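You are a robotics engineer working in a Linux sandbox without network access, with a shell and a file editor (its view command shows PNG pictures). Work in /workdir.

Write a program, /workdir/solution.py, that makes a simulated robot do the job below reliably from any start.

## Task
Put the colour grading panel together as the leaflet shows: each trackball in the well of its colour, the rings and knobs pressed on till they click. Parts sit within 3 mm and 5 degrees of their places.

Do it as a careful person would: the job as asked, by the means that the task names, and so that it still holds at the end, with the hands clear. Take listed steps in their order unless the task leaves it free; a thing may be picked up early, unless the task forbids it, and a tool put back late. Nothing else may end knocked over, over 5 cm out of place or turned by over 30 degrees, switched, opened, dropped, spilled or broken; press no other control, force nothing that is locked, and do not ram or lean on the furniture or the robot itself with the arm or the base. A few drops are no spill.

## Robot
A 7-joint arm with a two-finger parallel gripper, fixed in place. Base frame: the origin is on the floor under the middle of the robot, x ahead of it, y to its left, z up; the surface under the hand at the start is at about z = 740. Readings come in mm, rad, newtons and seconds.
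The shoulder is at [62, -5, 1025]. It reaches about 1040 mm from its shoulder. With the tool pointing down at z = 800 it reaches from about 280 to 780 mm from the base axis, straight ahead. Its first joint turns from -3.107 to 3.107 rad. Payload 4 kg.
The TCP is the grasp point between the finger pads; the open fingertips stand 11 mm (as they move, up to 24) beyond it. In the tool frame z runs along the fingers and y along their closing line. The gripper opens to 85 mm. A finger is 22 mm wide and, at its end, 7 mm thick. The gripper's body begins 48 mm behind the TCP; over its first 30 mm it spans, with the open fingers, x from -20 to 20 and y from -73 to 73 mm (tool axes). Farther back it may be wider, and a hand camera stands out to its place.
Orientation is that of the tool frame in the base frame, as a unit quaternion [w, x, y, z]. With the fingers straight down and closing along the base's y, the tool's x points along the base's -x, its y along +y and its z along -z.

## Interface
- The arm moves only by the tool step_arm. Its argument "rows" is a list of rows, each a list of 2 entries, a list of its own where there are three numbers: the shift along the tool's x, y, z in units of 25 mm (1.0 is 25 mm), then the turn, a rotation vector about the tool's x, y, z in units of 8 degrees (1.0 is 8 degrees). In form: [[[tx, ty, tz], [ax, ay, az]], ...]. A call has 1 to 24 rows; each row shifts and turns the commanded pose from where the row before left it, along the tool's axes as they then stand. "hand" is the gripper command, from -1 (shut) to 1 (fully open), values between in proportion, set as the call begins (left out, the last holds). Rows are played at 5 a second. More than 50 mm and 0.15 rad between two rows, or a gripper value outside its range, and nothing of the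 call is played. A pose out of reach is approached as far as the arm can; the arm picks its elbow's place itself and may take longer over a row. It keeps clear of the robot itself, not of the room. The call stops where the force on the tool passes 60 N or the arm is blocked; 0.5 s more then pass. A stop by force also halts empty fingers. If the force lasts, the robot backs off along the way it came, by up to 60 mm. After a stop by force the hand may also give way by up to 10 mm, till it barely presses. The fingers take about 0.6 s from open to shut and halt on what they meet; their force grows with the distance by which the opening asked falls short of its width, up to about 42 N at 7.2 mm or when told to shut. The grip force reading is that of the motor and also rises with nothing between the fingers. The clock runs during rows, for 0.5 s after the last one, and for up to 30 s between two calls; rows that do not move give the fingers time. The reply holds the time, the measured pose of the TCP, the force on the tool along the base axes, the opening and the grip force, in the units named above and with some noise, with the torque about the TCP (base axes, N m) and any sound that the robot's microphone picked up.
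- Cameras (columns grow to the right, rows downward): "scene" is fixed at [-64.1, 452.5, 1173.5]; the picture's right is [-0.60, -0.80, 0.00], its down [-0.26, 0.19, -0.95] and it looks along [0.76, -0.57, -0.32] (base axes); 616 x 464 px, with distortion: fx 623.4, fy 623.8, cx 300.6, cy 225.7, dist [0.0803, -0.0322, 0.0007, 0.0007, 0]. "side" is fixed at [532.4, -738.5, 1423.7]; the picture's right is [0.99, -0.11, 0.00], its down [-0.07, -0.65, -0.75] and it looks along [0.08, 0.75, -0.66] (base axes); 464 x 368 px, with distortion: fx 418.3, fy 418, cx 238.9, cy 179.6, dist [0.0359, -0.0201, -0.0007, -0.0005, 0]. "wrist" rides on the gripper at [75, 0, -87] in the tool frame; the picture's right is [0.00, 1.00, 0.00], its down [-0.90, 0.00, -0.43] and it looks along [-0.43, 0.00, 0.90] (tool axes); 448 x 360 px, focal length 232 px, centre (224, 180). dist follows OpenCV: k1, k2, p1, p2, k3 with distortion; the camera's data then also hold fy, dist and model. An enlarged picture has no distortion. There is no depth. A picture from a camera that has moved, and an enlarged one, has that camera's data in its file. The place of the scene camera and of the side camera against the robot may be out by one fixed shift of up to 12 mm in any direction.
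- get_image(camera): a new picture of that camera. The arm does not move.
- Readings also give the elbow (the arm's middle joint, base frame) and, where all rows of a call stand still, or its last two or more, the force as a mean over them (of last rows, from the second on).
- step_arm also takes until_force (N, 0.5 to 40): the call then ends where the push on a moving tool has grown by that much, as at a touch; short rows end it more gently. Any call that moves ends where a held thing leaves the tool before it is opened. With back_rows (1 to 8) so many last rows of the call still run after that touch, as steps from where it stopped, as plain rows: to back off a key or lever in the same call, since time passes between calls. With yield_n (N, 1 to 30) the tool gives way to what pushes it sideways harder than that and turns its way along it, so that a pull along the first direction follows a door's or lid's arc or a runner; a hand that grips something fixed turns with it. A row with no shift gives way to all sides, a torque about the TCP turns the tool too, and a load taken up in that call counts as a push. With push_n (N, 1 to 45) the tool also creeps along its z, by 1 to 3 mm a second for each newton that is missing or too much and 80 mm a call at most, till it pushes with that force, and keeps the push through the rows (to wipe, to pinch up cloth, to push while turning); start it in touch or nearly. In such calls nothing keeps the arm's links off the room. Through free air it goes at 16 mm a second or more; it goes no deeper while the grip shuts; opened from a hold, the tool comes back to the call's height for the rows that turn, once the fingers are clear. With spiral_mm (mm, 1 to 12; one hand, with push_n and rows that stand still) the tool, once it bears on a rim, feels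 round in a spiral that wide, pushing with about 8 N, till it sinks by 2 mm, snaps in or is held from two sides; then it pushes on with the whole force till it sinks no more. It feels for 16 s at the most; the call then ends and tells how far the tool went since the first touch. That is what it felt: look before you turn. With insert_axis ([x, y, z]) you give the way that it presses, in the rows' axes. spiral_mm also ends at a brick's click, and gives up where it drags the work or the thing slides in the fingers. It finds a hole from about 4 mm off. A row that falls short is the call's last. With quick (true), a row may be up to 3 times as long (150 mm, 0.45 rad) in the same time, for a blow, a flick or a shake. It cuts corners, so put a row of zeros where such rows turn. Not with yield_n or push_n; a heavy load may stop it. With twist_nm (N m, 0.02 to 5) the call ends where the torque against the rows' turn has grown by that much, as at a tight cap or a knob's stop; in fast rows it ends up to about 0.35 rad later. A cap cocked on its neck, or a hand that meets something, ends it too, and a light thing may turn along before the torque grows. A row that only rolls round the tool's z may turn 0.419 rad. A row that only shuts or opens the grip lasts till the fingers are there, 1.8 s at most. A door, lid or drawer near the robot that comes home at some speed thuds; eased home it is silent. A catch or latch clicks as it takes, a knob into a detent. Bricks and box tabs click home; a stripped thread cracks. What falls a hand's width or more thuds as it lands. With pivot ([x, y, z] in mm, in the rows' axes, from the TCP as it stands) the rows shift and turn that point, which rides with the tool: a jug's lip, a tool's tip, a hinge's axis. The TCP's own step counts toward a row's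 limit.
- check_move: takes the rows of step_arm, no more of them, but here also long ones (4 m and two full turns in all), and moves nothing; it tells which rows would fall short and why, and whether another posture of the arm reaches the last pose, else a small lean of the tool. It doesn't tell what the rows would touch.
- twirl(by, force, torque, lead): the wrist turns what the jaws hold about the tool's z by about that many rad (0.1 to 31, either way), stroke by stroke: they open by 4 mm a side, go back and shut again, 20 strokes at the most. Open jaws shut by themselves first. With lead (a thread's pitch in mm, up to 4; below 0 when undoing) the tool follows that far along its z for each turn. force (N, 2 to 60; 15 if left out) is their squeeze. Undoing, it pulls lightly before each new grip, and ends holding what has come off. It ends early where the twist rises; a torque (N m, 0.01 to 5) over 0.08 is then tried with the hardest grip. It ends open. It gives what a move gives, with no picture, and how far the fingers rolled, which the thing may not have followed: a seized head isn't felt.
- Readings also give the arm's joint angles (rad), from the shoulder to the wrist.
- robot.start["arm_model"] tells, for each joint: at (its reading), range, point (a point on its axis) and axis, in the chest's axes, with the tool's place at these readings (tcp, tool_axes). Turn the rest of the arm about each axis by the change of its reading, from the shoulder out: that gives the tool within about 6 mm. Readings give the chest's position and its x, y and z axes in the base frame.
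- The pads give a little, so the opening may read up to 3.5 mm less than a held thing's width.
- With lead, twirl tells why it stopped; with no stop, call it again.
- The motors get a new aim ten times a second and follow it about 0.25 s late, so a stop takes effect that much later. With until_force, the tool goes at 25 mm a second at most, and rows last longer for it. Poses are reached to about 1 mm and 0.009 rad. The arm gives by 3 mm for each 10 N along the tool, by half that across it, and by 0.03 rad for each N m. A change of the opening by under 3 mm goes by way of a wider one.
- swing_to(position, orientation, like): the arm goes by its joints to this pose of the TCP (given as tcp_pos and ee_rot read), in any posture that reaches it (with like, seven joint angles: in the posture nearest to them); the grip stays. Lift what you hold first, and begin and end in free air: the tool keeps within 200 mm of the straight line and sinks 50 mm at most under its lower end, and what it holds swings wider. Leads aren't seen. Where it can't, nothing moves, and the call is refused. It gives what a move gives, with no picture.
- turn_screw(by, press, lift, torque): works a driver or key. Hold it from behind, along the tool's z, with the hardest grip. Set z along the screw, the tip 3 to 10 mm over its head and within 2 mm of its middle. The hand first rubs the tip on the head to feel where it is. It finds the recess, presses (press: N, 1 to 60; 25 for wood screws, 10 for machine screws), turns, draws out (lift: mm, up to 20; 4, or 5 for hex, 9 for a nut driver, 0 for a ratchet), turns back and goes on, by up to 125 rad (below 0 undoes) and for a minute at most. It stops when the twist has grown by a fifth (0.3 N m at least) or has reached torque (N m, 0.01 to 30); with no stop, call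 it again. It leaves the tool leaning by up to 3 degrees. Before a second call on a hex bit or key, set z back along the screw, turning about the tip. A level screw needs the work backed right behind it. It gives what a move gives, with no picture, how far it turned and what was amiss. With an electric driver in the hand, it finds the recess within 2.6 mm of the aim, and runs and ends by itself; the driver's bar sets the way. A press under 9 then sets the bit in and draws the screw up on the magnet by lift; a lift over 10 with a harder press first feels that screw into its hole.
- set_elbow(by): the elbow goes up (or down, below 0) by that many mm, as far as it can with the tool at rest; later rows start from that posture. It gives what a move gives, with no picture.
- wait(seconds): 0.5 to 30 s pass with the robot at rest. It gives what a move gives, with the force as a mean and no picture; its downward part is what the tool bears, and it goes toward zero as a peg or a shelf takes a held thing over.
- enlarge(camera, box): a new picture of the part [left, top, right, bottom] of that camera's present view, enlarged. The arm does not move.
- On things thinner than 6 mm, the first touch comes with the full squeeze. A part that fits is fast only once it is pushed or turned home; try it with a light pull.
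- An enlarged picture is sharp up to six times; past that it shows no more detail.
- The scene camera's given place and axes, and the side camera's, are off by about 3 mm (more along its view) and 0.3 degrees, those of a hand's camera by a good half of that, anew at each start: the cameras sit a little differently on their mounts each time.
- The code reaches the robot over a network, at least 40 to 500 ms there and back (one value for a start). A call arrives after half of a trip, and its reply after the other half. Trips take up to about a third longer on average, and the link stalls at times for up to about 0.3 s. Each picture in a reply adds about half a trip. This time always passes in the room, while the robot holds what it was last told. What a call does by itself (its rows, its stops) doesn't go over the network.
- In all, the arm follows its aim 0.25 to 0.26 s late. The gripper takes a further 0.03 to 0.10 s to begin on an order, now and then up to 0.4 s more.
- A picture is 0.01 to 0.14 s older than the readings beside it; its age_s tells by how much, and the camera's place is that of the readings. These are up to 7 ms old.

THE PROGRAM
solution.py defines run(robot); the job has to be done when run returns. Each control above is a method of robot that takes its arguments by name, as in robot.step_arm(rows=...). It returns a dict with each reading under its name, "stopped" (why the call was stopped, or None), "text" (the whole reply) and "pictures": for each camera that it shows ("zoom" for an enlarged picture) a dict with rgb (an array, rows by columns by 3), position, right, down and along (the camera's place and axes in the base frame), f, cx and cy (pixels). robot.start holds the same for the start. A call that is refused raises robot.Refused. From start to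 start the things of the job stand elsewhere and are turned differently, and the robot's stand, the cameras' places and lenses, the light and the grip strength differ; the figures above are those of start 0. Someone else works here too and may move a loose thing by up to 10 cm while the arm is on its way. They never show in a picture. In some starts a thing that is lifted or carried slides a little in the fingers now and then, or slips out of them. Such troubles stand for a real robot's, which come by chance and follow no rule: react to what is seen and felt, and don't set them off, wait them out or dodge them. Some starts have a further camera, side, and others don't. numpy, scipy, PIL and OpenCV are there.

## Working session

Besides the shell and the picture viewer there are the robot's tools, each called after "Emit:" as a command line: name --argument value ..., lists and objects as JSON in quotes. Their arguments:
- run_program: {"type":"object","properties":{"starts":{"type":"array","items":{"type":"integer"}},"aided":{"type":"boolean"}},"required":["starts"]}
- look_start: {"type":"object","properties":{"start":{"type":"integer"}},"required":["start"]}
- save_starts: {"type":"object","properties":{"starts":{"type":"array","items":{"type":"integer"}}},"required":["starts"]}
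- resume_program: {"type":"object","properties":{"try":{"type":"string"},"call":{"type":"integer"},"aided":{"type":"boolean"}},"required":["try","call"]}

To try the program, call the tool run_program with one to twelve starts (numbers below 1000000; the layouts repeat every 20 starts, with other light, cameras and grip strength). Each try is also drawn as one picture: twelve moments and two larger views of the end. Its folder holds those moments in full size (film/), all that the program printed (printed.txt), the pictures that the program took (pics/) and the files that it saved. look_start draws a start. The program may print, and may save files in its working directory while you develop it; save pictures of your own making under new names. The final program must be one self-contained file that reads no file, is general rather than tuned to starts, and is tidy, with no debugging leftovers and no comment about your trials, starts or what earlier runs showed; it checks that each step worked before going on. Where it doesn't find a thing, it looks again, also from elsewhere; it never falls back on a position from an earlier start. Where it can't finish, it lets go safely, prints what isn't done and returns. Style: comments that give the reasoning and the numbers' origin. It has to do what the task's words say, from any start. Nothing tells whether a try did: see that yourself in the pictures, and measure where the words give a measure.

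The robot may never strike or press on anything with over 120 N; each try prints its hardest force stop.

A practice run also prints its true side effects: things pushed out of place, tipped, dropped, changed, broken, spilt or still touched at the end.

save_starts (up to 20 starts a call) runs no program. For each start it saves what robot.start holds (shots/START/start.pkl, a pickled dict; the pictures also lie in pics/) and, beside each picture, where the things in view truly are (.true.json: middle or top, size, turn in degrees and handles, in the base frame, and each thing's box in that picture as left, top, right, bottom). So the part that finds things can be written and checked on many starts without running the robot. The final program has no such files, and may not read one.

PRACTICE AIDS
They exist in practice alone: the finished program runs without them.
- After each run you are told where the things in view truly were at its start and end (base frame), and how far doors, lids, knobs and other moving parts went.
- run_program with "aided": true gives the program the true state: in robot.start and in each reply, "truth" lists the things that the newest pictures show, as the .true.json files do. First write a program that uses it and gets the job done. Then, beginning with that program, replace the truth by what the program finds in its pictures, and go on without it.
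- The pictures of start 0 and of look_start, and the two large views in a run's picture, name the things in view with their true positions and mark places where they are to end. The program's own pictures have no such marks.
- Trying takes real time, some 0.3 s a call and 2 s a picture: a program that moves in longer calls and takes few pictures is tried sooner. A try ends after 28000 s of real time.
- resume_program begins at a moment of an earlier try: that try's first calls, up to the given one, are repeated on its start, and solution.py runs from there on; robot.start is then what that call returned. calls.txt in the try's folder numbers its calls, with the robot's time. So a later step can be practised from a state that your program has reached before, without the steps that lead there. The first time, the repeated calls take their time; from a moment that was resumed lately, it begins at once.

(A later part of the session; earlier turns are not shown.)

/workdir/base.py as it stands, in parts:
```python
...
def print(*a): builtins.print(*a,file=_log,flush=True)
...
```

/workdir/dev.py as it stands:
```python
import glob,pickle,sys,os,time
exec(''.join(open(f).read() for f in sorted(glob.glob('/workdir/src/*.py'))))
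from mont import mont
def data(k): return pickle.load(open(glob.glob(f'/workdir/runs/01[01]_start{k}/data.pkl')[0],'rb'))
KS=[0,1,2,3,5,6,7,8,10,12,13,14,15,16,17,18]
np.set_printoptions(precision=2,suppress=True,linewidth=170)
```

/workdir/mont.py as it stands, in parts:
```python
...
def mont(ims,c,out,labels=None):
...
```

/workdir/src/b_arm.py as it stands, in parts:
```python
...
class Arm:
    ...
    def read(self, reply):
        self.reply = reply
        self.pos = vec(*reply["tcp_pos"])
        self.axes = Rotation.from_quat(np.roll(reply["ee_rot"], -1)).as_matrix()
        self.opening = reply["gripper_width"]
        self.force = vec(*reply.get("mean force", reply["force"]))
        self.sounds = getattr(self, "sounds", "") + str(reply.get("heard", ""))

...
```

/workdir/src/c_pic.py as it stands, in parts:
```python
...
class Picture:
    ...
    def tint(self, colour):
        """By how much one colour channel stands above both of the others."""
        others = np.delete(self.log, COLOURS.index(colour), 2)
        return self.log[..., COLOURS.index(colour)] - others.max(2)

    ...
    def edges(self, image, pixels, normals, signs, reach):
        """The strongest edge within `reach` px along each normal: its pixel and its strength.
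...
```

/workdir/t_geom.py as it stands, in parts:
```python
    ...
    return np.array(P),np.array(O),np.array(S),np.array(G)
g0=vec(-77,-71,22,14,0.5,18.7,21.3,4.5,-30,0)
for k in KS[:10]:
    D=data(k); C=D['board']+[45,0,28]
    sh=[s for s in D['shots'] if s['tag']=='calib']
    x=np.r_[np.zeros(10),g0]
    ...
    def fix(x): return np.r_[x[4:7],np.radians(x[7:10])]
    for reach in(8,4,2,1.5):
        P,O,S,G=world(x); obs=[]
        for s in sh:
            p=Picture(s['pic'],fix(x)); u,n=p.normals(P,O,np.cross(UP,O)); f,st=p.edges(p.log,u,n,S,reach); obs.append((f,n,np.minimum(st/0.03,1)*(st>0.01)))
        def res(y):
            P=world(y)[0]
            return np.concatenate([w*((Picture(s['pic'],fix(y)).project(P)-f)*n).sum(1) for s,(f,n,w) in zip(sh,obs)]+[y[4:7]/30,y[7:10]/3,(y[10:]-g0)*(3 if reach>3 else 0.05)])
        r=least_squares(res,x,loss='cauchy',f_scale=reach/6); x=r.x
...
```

```bash
cd /workdir; python3 - <<'E'
s=open('t_geom.py').read()
s=s.replace("if s['tag']=='calib']","if s['tag'] in('calib','survey')]")
s=s.replace("f,st=p.edges(p.log,u,n,S,reach);","f,st=p.edges(p.log,u,n,S,reach); f2,st2=p.edges(np.maximum.reduce([p.tint(c) for c in COLOURS]),u,n,-np.ones(len(u)),reach); m=(G==2)|(G==3); f[m]=f2[m]; st[m]=st2[m]; st[(G>=4)&(s['tag']=='survey')]=0;")
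s=s.replace("18.7,21.3,4.5","18.5,20.4,4.5").replace("22,14,0.5","22,13.5,0.5").replace("(3 if reach>3","(30 if reach>1.7").replace("(8,4,2,1.5)","(8,4,2,1.5,1.5)").replace("KS[:10]","KS")
open('t_geom.py','w').write(s)
E
python3 t_geom.py
```

```text
0 panel [0.42 2.13 0.56 0.05] fix [-0.79  0.84 -2.76  0.08 -0.04  0.17] geo [-77.93 -71.25  22.29  13.47   0.71  18.57  20.37   4.35 -30.06   0.21] 0.15
1 panel [ 0.68 -1.01  0.26  0.01] fix [ 0.09  0.93  1.53 -0.18  0.04  0.09] geo [-77.92 -71.22  22.29  13.5    0.62  18.6   20.4    4.56 -30.02   0.21] 0.12
2 panel [ 1.15  1.2  -0.46  0.  ] fix [-0.46 -0.31 -3.03 -0.18  0.14 -0.19] geo [-77.9  -71.15  22.33  13.52   0.79  18.45  20.33   4.09 -30.03   0.58] 0.13
3 panel [ 0.63  0.49 -0.19  0.04] fix [-1.24 -0.27  1.6   0.04  0.1   0.07] geo [-77.89 -71.13  22.31  13.56   0.76  18.43  20.38   4.55 -29.88   0.62] 0.17
5 panel [ 1.67 -0.6  -0.96  0.01] fix [-0.7   0.91  1.7  -0.07 -0.1  -0.  ] geo [-77.88 -71.12  22.35  13.48   0.76  18.44  20.39   4.54 -29.98   0.72] 0.12
6 panel [-0.08  1.74  0.64  0.01] fix [ 0.82  1.13 -1.64  0.2   0.14  0.08] geo [-77.78 -71.09  22.31  13.49   0.61  18.61  20.4    4.43 -30.01   0.45] 0.13
7 panel [-0.48  1.2  -0.2   0.03] fix [-1.05  2.64 -1.09 -0.01  0.01 -0.12] geo [-77.89 -71.16  22.34  13.52   0.72  18.5   20.36   4.47 -30.     0.52] 0.13
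8 panel [-1.26 -0.45  0.36  0.01] fix [ 0.53 -0.3   0.07 -0.03 -0.13  0.27] geo [-77.88 -71.16  22.33  13.49   0.74  18.48  20.36   4.6  -30.     0.49] 0.14
10 panel [-0.97 -1.46  0.42  0.02] fix [-0.25  0.31 -4.06  0.06  0.05  0.1 ] geo [-77.95 -71.17  22.35  13.56   0.79  20.84  19.22   0.05 -29.45   0.58] 0.17
12 panel [1.45 0.64 0.05 0.02] fix [ 0.14 -0.12  0.95 -0.12 -0.12  0.3 ] geo [-77.86 -71.17  22.33  13.56   0.67  18.52  20.34   4.61 -29.99   0.41] 0.12
13 panel [-1.02  0.23  0.44  0.02] fix [-0.   -2.19  0.58  0.08  0.11  0.08] geo [-77.88 -71.21  22.3   13.47   0.62  21.29  19.17  -0.67 -29.91   0.14] 0.14
14 panel [ 1.18  1.05 -0.26  0.06] fix [ 0.77  0.21 -1.98 -0.17 -0.23  0.01] geo [-77.86 -70.97  22.41  13.56   0.95  18.33  20.3    4.7  -29.9    0.95] 0.17
15 panel [-0.74 -1.36  0.11  0.03] fix [-0.74  2.76  1.32 -0.03  0.01 -0.09] geo [-77.89 -71.    22.4   13.57   0.9   18.36  20.3    4.57 -29.92   1.05] 0.16
16 panel [-1.   -0.69 -0.3   0.04] fix [ 0.7   1.95 -0.53  0.11 -0.16 -0.06] geo [-77.86 -71.19  22.32  13.57   0.75  18.51  20.38   4.47 -29.98   0.48] 0.13
17 panel [ 0.7   0.87 -0.39 -0.01] fix [-0.67 -0.88  1.38 -0.02  0.03 -0.07] geo [-77.87 -71.18  22.33  13.5    0.71  18.55  20.37   4.44 -29.98   0.46] 0.12
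18 panel [ 1.13 -0.65  0.79  0.01] fix [ 2.5  -0.17  2.42  0.01  0.12 -0.07] geo [-77.85 -71.19  22.3   13.5    0.63  18.59  20.39   4.51 -30.02   0.39] 0.13
```

```bash
cd /workdir && ls && cat src/a_geom.py src/b_arm.py src/c_pic.py
```

```text
base.py
collect.py
dev.py
e1.py
e2.py
e3.py
e4.py
e5.py
e6.py
e7.py
lay.py
mont.py
pics
runs
shots
solution.py
src
start0
t_geom.py
v
vis.py
import itertools
from dataclasses import dataclass, field, replace
from functools import cached_property

import cv2
import numpy as np
from scipy import ndimage
from scipy.optimize import least_squares
from scipy.spatial.transform import Rotation

UP = np.array([0.0, 0.0, 1.0])
COLOURS = ("red", "green", "blue")


# ---------------------------------------------------------------- geometry

def vec(*values):
    return np.array(values, float)


def unit(v):
    return v / np.maximum(np.linalg.norm(v, axis=-1, keepdims=True), 1e-9)


def turn(rotvec):
    return Rotation.from_rotvec(rotvec).as_matrix()


def turn_of(matrix):
    return Rotation.from_matrix(matrix).as_rotvec()


def about_z(degrees):
    return turn(UP * np.radians(degrees))


def angle(a, b):
    return np.degrees(np.arccos(np.clip(unit(a) @ unit(b), -1, 1)))


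def wrap(degrees):
    return (degrees + 180) % 360 - 180


def heading(v):
    return np.degrees(np.arctan2(v[1], v[0]))


def tilt_to(axis):
    """The shortest rotation that takes the vertical to this axis."""
    across = np.cross(UP, axis)
    if np.linalg.norm(across) < 1e-6:
        return np.eye(3) if axis[2] > 0 else np.diag([1.0, -1.0, -1.0])
    return turn(unit(across) * np.radians(angle(UP, axis)))


def attitude(yaw, lean=0.0):
    """Tool axes: fingers down, the camera toward `yaw`, the fingertips swung by `lean` that way."""
    return about_z(yaw) @ turn(vec(0, -np.radians(lean), 0)) @ np.diag([1.0, -1.0, -1.0])


def tip_reach(opening):
    """How far the fingertips stand beyond the TCP.

    The pads swing on 57 mm parallelogram links; the offsets make this 10.5 mm when open
    and 24.4 mm when shut, the range that the robot's description gives.
    """
    return np.sqrt(57.15 ** 2 - (opening / 2 - 4.9) ** 2) - 32.5


class Trouble(Exception):
    """A step did not go as planned; the caller may look again and retry."""


# ---------------------------------------------------------------- the arm

STILL = [[0, 0, 0], [0, 0, 0]]


class Arm:
    """Moves in base coordinates. Rows add to the commanded pose, so that pose is tracked as `aim`."""

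    def __init__(self, robot):
        self.robot = robot
        self.read(robot.start)
        self.aim, self.aim_axes = self.pos.copy(), self.axes.copy()
        model = robot.start["arm_model"]
        joints = np.array(model["point"])
        self.shoulder = joints[1] + robot.start["chest position"]
        self.upper = np.linalg.norm(joints[3] - joints[1])
        self.fore = np.linalg.norm(joints[5] - joints[3])
        self.hand = np.linalg.norm(model["tcp"] - joints[5])

    def read(self, reply):
        self.reply = reply
        self.pos = vec(*reply["tcp_pos"])
        self.axes = Rotation.from_quat(np.roll(reply["ee_rot"], -1)).as_matrix()
        self.opening = reply["gripper_width"]
        self.force = vec(*reply.get("mean force", reply["force"]))
        self.sounds = getattr(self, "sounds", "") + str(reply.get("heard", ""))

    def bearing(self, point):
        return heading(point - self.shoulder)

    def ease(self, pos, axes):
        """How far the elbow-up posture is inside its limits at this pose; below 0 it is outside.

        The unit is about 30 mm of stretch or 15 degrees of a wrist joint. The wrist is also kept
        from straightening, where joints 5 and 7 would spin and the elbow would wander.
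        """
        arm = pos - self.hand * axes[:, 2] - self.shoulder
        span = np.linalg.norm(arm)
        room = min(self.upper + self.fore - 8 - span, span - 258) / 30
        if room < 0:
            return room
        side = unit(np.cross(UP, arm))
        dip = np.arccos((self.fore ** 2 + span ** 2 - self.upper ** 2) / (2 * self.fore * span))
        forearm = turn(side * dip) @ arm / span
        hinge = unit(np.cross(forearm, axes[:, 2]))
        bend = angle(forearm, axes[:, 2])
        return min(room, (bend - 10) / 15, (112 - bend) / 15, (110 - angle(hinge, side)) / 15,
                   (155 - angle(hinge, -axes[:, 1])) / 15)

    def swing(self, pos, axes):
        """Go to a pose in free air by the joints, ending elbow up with the wrist joints mid-range."""
        like = [float(np.radians(self.bearing(pos))), 0.5, 0, 1.4, 0, 1.2, 0]
        quat = np.roll(Rotation.from_matrix(axes).as_quat(), 1)
        try:
            self.read(self.robot.swing_to(position=pos.tolist(), orientation=quat.tolist(), like=like))
        except self.robot.Refused as refusal:
            raise Trouble(f"the arm cannot swing there: {refusal}") from None
        self.aim, self.aim_axes = self.pos.copy(), self.axes.copy()

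    def _leg(self, start, end, step):
        """Poses from start to end. The yaw goes the way round that keeps joint 7 off its stop."""
        (p0, r0), (p1, r1) = start, end
        yaw0, yaw1 = (self.bearing(p) + wrap(heading(np.cross(UP, r[:, 1])) - self.bearing(p))
                      for p, r in (start, end))
        rest = turn_of(r0.T @ about_z(yaw0 - yaw1) @ r1)
        swept = np.radians(abs(yaw1 - yaw0)) + np.linalg.norm(rest)
        count = int(max(1, np.ceil(np.linalg.norm(p1 - p0) / step), np.ceil(swept / 0.14)))
        return [(p0 + t * (p1 - p0), about_z(t * (yaw1 - yaw0)) @ r0 @ turn(t * rest))
                for t in np.arange(1, count + 1) / count]

    def follow(self, *legs, rest=0, opening=None, **options):
        """Play legs of (position, axes, mm per row). Returns False if the arm stopped on the way."""
        poses = [(self.aim, self.aim_axes)]
        for pos, axes, step in legs:
            poses += self._leg(poses[-1], (pos, axes), step)
        poses += [poses[-1]] * rest
        rows = [[(r0.T @ (p1 - p0) / 25).tolist(), (np.degrees(turn_of(r0.T @ r1)) / 8).tolist()]
                for (p0, r0), (p1, r1) in zip(poses, poses[1:])]
        if opening is not None:
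            options["hand"] = float(np.clip(opening / 42.5 - 1, -1, 1))
        for first in range(0, len(rows), 24):
            self.read(self.robot.step_arm(rows=rows[first:first + 24], **options))
            if self.reply["stopped"] or "out of reach" in self.reply["text"]:
                self.aim, self.aim_axes = self.pos.copy(), self.axes.copy()
                return False
        self.aim, self.aim_axes = poses[-1]
        if np.linalg.norm(poses[-1][0] - poses[0][0]) > 40:
            # The true commanded pose drifts from the tracked one. Friction errors average out
            # over long moves, so a share of what is left after each is put down to drift.
            self.aim = self.aim + 0.4 * (self.pos - self.aim)
            self.aim_axes = turn(0.5 * turn_of(self.axes @ self.aim_axes.T)) @ self.aim_axes
        return True

    def shift(self, by, step, **options):
        return self.follow((self.aim + by, self.aim_axes, step), **options)

    def grip(self, opening):
        self.follow(rest=2, opening=opening)


# ---------------------------------------------------------------- pictures

class Picture:
    """A picture with its camera. `fix` is a shift and a turn of the camera in its own axes."""

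    def __init__(self, data, fix=np.zeros(6)):
        self.data = data
        axes = Rotation.from_matrix(np.stack([data["right"], data["down"], data["along"]], 1)).as_matrix()
        self.eye = data["position"] + axes @ fix[:3]
        self.axes = axes @ turn(fix[3:])
        self.size = vec(*data["rgb"].shape[1::-1])
        self.hidden = np.zeros(data["rgb"].shape[:2], np.float32)

    @cached_property
    def log(self):
        """Log colour turns light and shade into offsets; the 10 keeps the grain of black in check."""
        log = np.log(self.data["rgb"].astype(np.float32) + 10)
        return log - np.median((log - log.mean(2, keepdims=True))[::4, ::4], axis=(0, 1))

    @cached_property
    def grey(self):
        return self.log.mean(2)

    def tint(self, colour):
        """By how much one colour channel stands above both of the others."""
        others = np.delete(self.log, COLOURS.index(colour), 2)
        return self.log[..., COLOURS.index(colour)] - others.max(2)

    def project(self, points):
        data, seen = self.data, (points - self.eye) @ self.axes
        xy = seen[..., :2] / np.maximum(seen[..., 2:], 1.0)
        if "dist" in data:
            r2 = np.minimum((xy ** 2).sum(-1, keepdims=True), 1.0)
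            xy = xy * (1 + data["dist"][0] * r2 + data["dist"][1] * r2 ** 2)
        return xy * [data["f"], data.get("fy", data["f"])] + [data["cx"], data["cy"]]

    def scale(self, point):
        """Pixels per mm at this point."""
        return self.data["f"] / max((point - self.eye) @ self.axes[:, 2], 1.0)

    def sample(self, image, pixels):
        grid = (pixels.reshape(-1, pixels.shape[-2], 2) - 0.5).astype(np.float32)
        values = cv2.remap(image, grid, None, cv2.INTER_LINEAR, borderMode=cv2.BORDER_REPLICATE)
        return values.reshape(pixels.shape[:-1] + image.shape[2:])

    def shows(self, pixels):
        inside = ((pixels > 2) & (pixels < self.size - 2)).all(-1)
        return inside & (self.sample(self.hidden, pixels) < 0.5)

    def hide(self, boxes):
        """Mark what these boxes, each given by its corners, cover."""
        for corners in boxes:
            hull = cv2.convexHull(np.clip(self.project(corners), -9000, 9000).astype(np.int32))
            cv2.fillConvexPoly(self.hidden, hull, 1.0)

    def flatten(self, image, grid):
        """The image as seen from straight above on a level grid of points, and where it is valid."""
        pixels = self.project(grid)
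        coarse = np.linalg.norm(grid[0, 1] - grid[0, 0]) * self.scale(grid.mean((0, 1)))
        if coarse > 1:
            image = cv2.GaussianBlur(image, (0, 0), 0.4 * min(coarse, 8))
        return self.sample(image, pixels), self.shows(pixels)

    def normals(self, points, outward, along):
        """Pixels of edge points, and the unit normals there that point to the `outward` side."""
        pixels = self.project(points)
        normal = unit(self.project(points + 0.1 * along) - pixels)[..., ::-1] * [1, -1]
        side = ((self.project(points + 0.1 * outward) - pixels) * normal).sum(-1, keepdims=True)
        return pixels, normal * np.where(side < 0, -1, 1)

    def edges(self, image, pixels, normals, signs, reach):
        """The strongest edge within `reach` px along each normal: its pixel and its strength.

        signs: 1 where the image must rise along the normal, -1 where it must fall, 0 for either.
        """
        steps = np.arange(-np.ceil(reach) - 1, np.ceil(reach) + 1.1, 0.5)
        lines = pixels[:, None] + steps[:, None] * normals[:, None]
        across = normals[:, None, ::-1] * [1, -1]
        values = sum(self.sample(image, lines + k * across) for k in (-1, 0, 1)) / 3
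        slope = ndimage.gaussian_filter1d(values.reshape(*lines.shape[:2], -1), 1.6, 1, 1, mode="nearest")
        slope = np.where(signs[:, None] == 0, np.linalg.norm(slope, axis=2) / np.sqrt(slope.shape[2]),
                         signs[:, None] * slope.mean(2))
        peak = (slope[:, 1:-1] > slope[:, :-2]) & (slope[:, 1:-1] >= slope[:, 2:])
        best = 1 + np.argmax(peak * slope[:, 1:-1] * np.exp(-0.5 * (steps[1:-1] / reach) ** 2), 1)
        low, mid, high = (slope[np.arange(len(best)), best + k] for k in (-1, 0, 1))
        offset = steps[best] + 0.25 * np.clip((high - low) / np.maximum(2 * mid - low - high, 1e-9), -1, 1)
        found = pixels + offset[:, None] * normals
        return found, np.maximum(mid, 0) * peak.any(1) * self.shows(found[None])[0]


def level_grid(centre, half, cell):
    """Points on a level square around `centre`; the first index runs along x, the second along y."""
    ticks = np.arange(-half, half + cell / 2, cell)
    return centre + np.stack([*np.meshgrid(ticks, ticks, indexing="ij"), np.zeros((len(ticks),) * 2)], -1)


def peaks(score, floor, apart, most):
    """Indices of the highest local maxima above `floor`, best first."""
    found = np.argwhere((score == ndimage.maximum_filter(score, apart)) & (score > floor))
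    return [tuple(i) for i in sorted(found, key=lambda i: -score[tuple(i)])[:most]]
```

```bash
cd /workdir && cat dev.py lay.py t_geom.py collect.py mont.py
```

```text
import glob,pickle,sys,os,time
exec(''.join(open(f).read() for f in sorted(glob.glob('/workdir/src/*.py'))))
from mont import mont
def data(k): return pickle.load(open(glob.glob(f'/workdir/runs/01[01]_start{k}/data.pkl')[0],'rb'))
KS=[0,1,2,3,5,6,7,8,10,12,13,14,15,16,17,18]
np.set_printoptions(precision=2,suppress=True,linewidth=170)
import pickle,json,glob
def things(i):
    seen={}
    for c in ['scene','side','wrist']:
        try: t=json.load(open(f'shots/{i}/pics/000_{c}.true.json'))
        except: continue
        for th in t['things']:
            if 'size' not in th: continue
            seen.setdefault((th['name'],tuple(th['centre'])),th)
    return list(seen.values())
if __name__=='__main__':
  for i in range(6,20):
    s=pickle.load(open(f'shots/{i}/start.pkl','rb'))
    T=things(i)
    b=[th for th in T if 'board' in th['name']]
    p=[th for th in T if 'grading' in th['name'] and th['centre'][2]<800]
    c0=b[0]['centre'] if b else ([p[0]['centre'][0]-45,p[0]['centre'][1]] if p else [0,0])
    print('==',i,s['tcp_pos'],len(s['pictures']),s['chest position'][2],'board',c0,[x['yaw'] for x in b+p],[x['centre'] for x in p])
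    out=[]
    for th in T:
        if 'board' in th['name'] or 'grading' in th['name']: continue
        n=th['name'].replace('trackball ring','R').replace('panel knob','K').replace(' trackball','')
        c=th['centre']
        out.append(f"{n}({c[0]-c0[0]:.0f},{c[1]-c0[1]:.0f},{c[2]:.0f})"+(f"t{th['tilt']}" if th['tilt'] and n in 'RK' else ''))
    print('  ',' '.join(out))
from dev import *
# bundle adjust with free geometry
def model(g):
    bx0,bx1,bl,lx,lw,ri,ro,ch,wx,bz=g
    P=[];O=[];S=[];G=[]
    def line(a,b,out,sign,n,gid):
        for t in np.linspace(0.08,0.92,n): P.append(vec(*a)*(1-t)+vec(*b)*t); O.append(vec(*out)); S.append(sign); G.append(gid)
    for s in(-1,1):
        line((80*s,-135,0),(80*s,135,0),(s,0,0),0,24,0); line((-80,135*s,0),(80,135*s,0),(0,s,0),0,16,0)
        line((lx+s*lw,-125,0),(lx+s*lw,125,0),(s,0,0),-1,24,1)
    for y in(-85,0,85):
        line((bx0,y-bl,bz),(bx0,y+bl,bz),(-1,0,0),0,8,2); line((bx1,y-bl,bz),(bx1,y+bl,bz),(1,0,0),0,8,2)
        for s in(-1,1): line((bx0+1,y+s*bl,bz),(bx1-1,y+s*bl,bz),(0,s,0),0,4,3)
        for t in np.arange(24)*np.pi/12:
            n=vec(np.cos(t),np.sin(t),0); P.append(vec(wx,y,ch)+ri*n); O.append(n); S.append(1); G.append(4)
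            P.append(vec(wx,y,ch)+ro*n); O.append(n); S.append(-1); G.append(5)
    return np.array(P),np.array(O),np.array(S),np.array(G)
g0=vec(-77,-71,22,13.5,0.5,18.5,20.4,4.5,-30,0)
for k in KS:
    D=data(k); C=D['board']+[45,0,28]
    sh=[s for s in D['shots'] if s['tag'] in('calib','survey')]
    x=np.r_[np.zeros(10),g0]
    def world(x):
        P,O,S,G=model(x[10:]); R=about_z(x[3]); return C+x[:3]+P@R.T,O@R.T,S,G
    def fix(x): return np.r_[x[4:7],np.radians(x[7:10])]
    for reach in(8,4,2,1.5,1.5):
        P,O,S,G=world(x); obs=[]
        for s in sh:
            p=Picture(s['pic'],fix(x)); u,n=p.normals(P,O,np.cross(UP,O)); f,st=p.edges(p.log,u,n,S,reach); f2,st2=p.edges(np.maximum.reduce([p.tint(c) for c in COLOURS]),u,n,-np.ones(len(u)),reach); m=(G==2)|(G==3); f[m]=f2[m]; st[m]=st2[m]; st[(G>=4)&(s['tag']=='survey')]=0; obs.append((f,n,np.minimum(st/0.03,1)*(st>0.01)))
        def res(y):
            P=world(y)[0]
            return np.concatenate([w*((Picture(s['pic'],fix(y)).project(P)-f)*n).sum(1) for s,(f,n,w) in zip(sh,obs)]+[y[4:7]/30,y[7:10]/3,(y[10:]-g0)*(30 if reach>1.7 else 0.05)])
        r=least_squares(res,x,loss='cauchy',f_scale=reach/6); x=r.x
    print(k,'panel',x[:4],'fix',x[4:10],'geo',x[10:],np.median(np.abs(r.fun[r.fun!=0])).round(2))

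import pickle
def box_for(cam,P,half):
    d=P-cam['position']; z=d@cam['along']; u=vec(cam['cx']+cam['f']*d@cam['right']/z,cam['cy']+cam['f']*d@cam['down']/z)
    h=int(np.clip(half*cam['f']/z,32,180)); h-=h%4 ; w=int(round(h*448/360))
    u=np.round(np.clip(u,[w,h],[448-w,360-h])).astype(int)
    return [int(u[0]-w),int(u[1]-h),int(u[0]+w),int(u[1]+h)]
def run(robot):
    a=Arm(robot); out=[]
    s=robot.start['pictures']['wrist']
    mp=a.axes.T@(s['position']-a.pos); mR=a.axes.T@np.stack([s['right'],s['down'],s['along']],1)
    def snap(tag,P,half):
        R=a.axes@mR; cam=dict(position=a.pos+a.axes@mp,right=R[:,0],down=R[:,1],along=R[:,2],f=s['f'],cx=s['cx'],cy=s['cy'])
        o=robot.enlarge(camera='wrist',box=box_for(cam,P,half))
        out.append(dict(tag=tag,P=P,pic=o['pictures']['zoom'],truth=o['truth'],pos=a.pos,axes=a.axes,joints=a.reply['joint angles'],opening=a.opening,aim=a.aim,ok=a.reply['stopped'] or 'out of reach' in a.reply['text']))
    def view(P,D,yaw,lean0,off=9):
        best=None
        for lean in range(-30,46,3):
            R=attitude(yaw,lean); ray=R@vec(-np.sin(np.radians(off)),0,np.cos(np.radians(off)))
            p=P-D*ray-R@mp; e=a.ease(p,R); sc=min(e,0.7)*100-abs(lean-lean0)
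            if best is None or sc>best[0]: best=(sc,p,R)
        return best[1:]
    T=robot.start['truth']
    a.swing(a.pos,attitude(a.bearing(a.pos)))
    B=[t for t in T if 'board' in t['name']]
    k=int(round(a.pos[0]*0+0))
    known={(391.8,-240.7):(540,30),(427.7,168.9):(590,-120),(387.8,-279.1):(590,-70),(437.7,322.1):(690,-120)}
    p0=robot.start['tcp_pos']
    B=vec(*B[0]['centre'][:2],751) if B else vec(*min(known.items(),key=lambda kv:np.hypot(kv[0][0]-p0[0],kv[0][1]-p0[1]))[1],751)
    for x,y in [(-105,230),(-105,0),(-105,-230),(105,-230),(105,0),(105,230)]:
        P=B+[x,y,0]; p,R=view(P,380,0,9); a.follow((p,R,45),rest=1); snap('survey',P,145)
    C=B+[45,0,28]
    for yaw,lean in [(-60,0),(0,25),(60,0)]:
        p,R=view(C,215,a.bearing(C)+yaw,lean,14); a.follow((p,R,45),rest=2); snap('calib',C,110)
    rng=np.random.default_rng(int(abs(p0[0]*10)))
    parts=[t for t in out[-1]['truth']+T if 'size' in t and t['size'][0]<100]
    seen=[]
    for t in parts:
        if all(np.linalg.norm(vec(*t['centre'])-q['centre'])>5 for q in seen): seen.append(t)
    seen.sort(key=lambda t:-t['centre'][1])
    for t in seen:
        P=vec(*t['centre']); yaw=a.bearing(P)+rng.uniform(-40,40); best=None
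        for lean in range(-20,46,5):
            R=attitude(yaw,lean); p=P-20*R[:,2]+[0,0,62]; sc=min(a.ease(p,R),0.5)*100-abs(lean)
            if best is None or sc>best[0]: best=(sc,p,R)
        ring='ring' in t['name']
        a.follow((best[1],best[2],45),rest=1,opening=74 if ring else 50 if 'ball' in t['name'] else 36); snap(t['name'],P,48 if ring else 36)
    pickle.dump(dict(start={k:v for k,v in robot.start.items()},shots=out,board=B),open('data.pkl','wb'))
import sys,cv2,numpy as np
def mont(ims,c,out,labels=None):
    H=max(i.shape[0] for i in ims);W=max(i.shape[1] for i in ims)
    r=(len(ims)+c-1)//c
    M=np.zeros((r*H,c*W,3),np.uint8)
    for k,im in enumerate(ims):
        if im.ndim==2: im=cv2.cvtColor(im,cv2.COLOR_GRAY2BGR)
        im=im.copy()
        if labels: cv2.putText(im,str(labels[k]),(3,14),0,0.5,(0,255,255),1)
        M[k//c*H:k//c*H+im.shape[0],k%c*W:k%c*W+im.shape[1]]=im
    cv2.imwrite(out,M)
if __name__=='__main__':
    mont([cv2.imread(f) for f in sys.argv[3:]],int(sys.argv[2]),sys.argv[1],[f.split('/')[-1][:-4] for f in sys.argv[3:]])
```

View /workdir/start0/pics/000_scene.png

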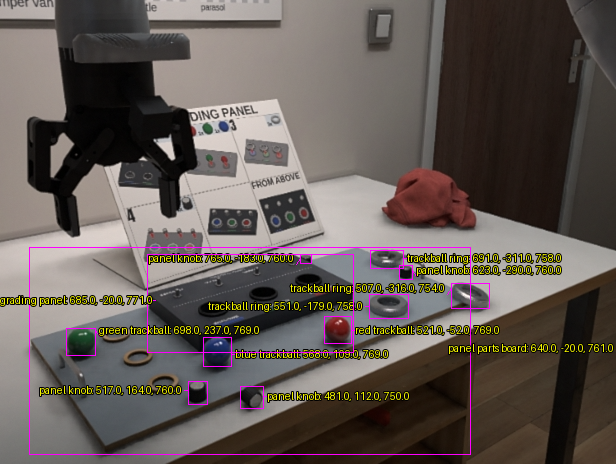

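View /workdir/start0/pics/000_side.png

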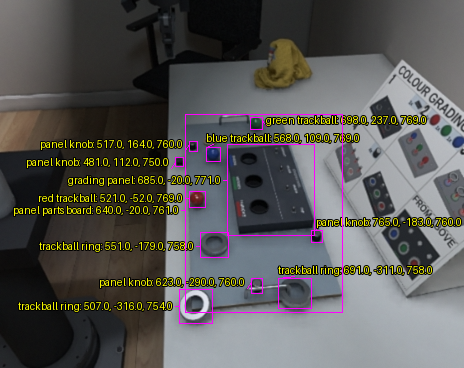

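```bash
cd /workdir && ls v runs | head -150 && python -c "
from dev import *
D=data(3)
print(D['start'].keys())
for t in D['start']['truth']: print(t)
print([s['tag'] for s in D['shots']])
print(D['shots'][0]['pic'].keys())
"
```

```text
runs:
002_start4
003_start4
004_start0
004_start5
005_start0
006_start0
007_start0
008_start4
009_start4
010_start12
010_start16
010_start2
010_start3
011_start0
011_start1
011_start10
011_start13
011_start14
011_start15
011_start17
011_start18
011_start5
011_start6
011_start7
011_start8

v:
a.png
b.png
scene0.png
scene1.png
scene2.png
scene3.png
side0.png
side1.png
wrist0.png
wrist1.png
dict_keys(['stopped', 'text', 'time_s', 'tcp_pos', 'ee_rot', 'force', 'moment', 'gripper_width', 'grip_force', 'joint angles', 'elbow', 'chest position', 'chest axes', 'truth', 'pictures', 'arm_model'])
{'name': 'blue trackball', 'centre': [431.0, 170.0, 769.0], 'size': [36.0, 36.0, 36.0], 'yaw': 107.0, 'tilt': 0, 'foot_top_z': [751.0, 787.0]}
{'name': 'green trackball', 'centre': [369.0, -16.0, 758.0], 'size': [36.0, 36.0, 36.0], 'yaw': -118.0, 'tilt': 0, 'foot_top_z': [740.0, 776.0]}
{'name': 'red trackball', 'centre': [463.0, 23.0, 769.0], 'size': [36.0, 36.0, 36.0], 'yaw': 10.0, 'tilt': 0, 'foot_top_z': [751.0, 787.0]}
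{'name': 'trackball ring', 'centre': [667.0, -336.0, 758.0], 'size': [58.0, 58.0, 14.0], 'yaw': -3.0, 'tilt': 0, 'foot_top_z': [751.0, 764.0]}
{'name': 'trackball ring', 'centre': [410.0, -241.0, 758.0], 'size': [58.0, 58.0, 14.0], 'yaw': 88.0, 'tilt': 0, 'foot_top_z': [751.0, 764.0]}
{'name': 'trackball ring', 'centre': [541.0, -372.0, 757.0], 'size': [58.0, 58.0, 14.0], 'yaw': -16.0, 'tilt': 22, 'foot_top_z': [737.0, 777.0]}
{'name': 'panel knob', 'centre': [698.0, -34.0, 749.0], 'size': [20.0, 20.0, 17.0], 'yaw': -87.0, 'tilt': 0, 'foot_top_z': [740.0, 757.0]}
{'name': 'panel knob', 'centre': [429.0, -351.0, 760.0], 'size': [20.0, 20.0, 17.0], 'yaw': -126.0, 'tilt': 0, 'foot_top_z': [751.0, 768.0]}
{'name': 'panel knob', 'centre': [549.0, 95.0, 760.0], 'size': [20.0, 20.0, 17.0], 'yaw': -91.0, 'tilt': 0, 'foot_top_z': [751.0, 768.0]}
{'name': 'panel knob', 'centre': [598.0, -390.0, 750.0], 'size': [20.0, 20.0, 17.0], 'yaw': -5.0, 'tilt': 90, 'foot_top_z': [738.0, 762.0]}
{'name': 'grading panel', 'centre': [585.0, -70.0, 771.0], 'size': [270.0, 160.0, 40.0], 'yaw': -90.0, 'tilt': 0, 'foot_top_z': [751.0, 791.0]}
{'name': 'panel parts board', 'centre': [540.0, -70.0, 761.0], 'size': [600.0, 280.0, 42.0], 'yaw': -90.0, 'tilt': 0, 'foot_top_z': [740.0, 782.0]}
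{'name': 'yellow t-shirt', 'centre': [735.0, 510.0, 774.0], 'corners': [[641.0, 521.0, 744.0], [681.0, 420.0, 741.0], [844.0, 506.0, 743.0], [793.0, 597.0, 755.0]], 'top_z': 861.0}
['survey', 'survey', 'survey', 'survey', 'survey', 'survey', 'calib', 'calib', 'calib', 'blue trackball', 'panel knob', 'red trackball', 'green trackball', 'panel knob', 'trackball ring', 'trackball ring', 'panel knob', 'trackball ring', 'panel knob']
dict_keys(['position', 'right', 'down', 'along', 'f', 'cx', 'cy', 'age_s', 'rgb'])
```

```bash
cd /workdir && python -c "
from dev import *
ims=[];lab=[]
for k in [3,16]:
    D=data(k)
    for s in D['shots'][:6]: ims.append(s['pic']['rgb'][...,::-1]); lab.append(f'{k} {s[\"tag\"]}')
mont(ims,3,'v/a.png',lab)
ims=[];lab=[]
for k in [3,5,7,10,13,16]:
    D=data(k)
    for s in D['shots'][9:]:
        if 'ball' in s['tag'] and 'ring' not in s['tag']: continue
        ims.append(cv2.resize(s['pic']['rgb'][...,::-1],(224,180),interpolation=cv2.INTER_AREA)); lab.append(f'{k}')
mont(ims,7,'v/b.png',lab)
"
```

```text
(no output)
```

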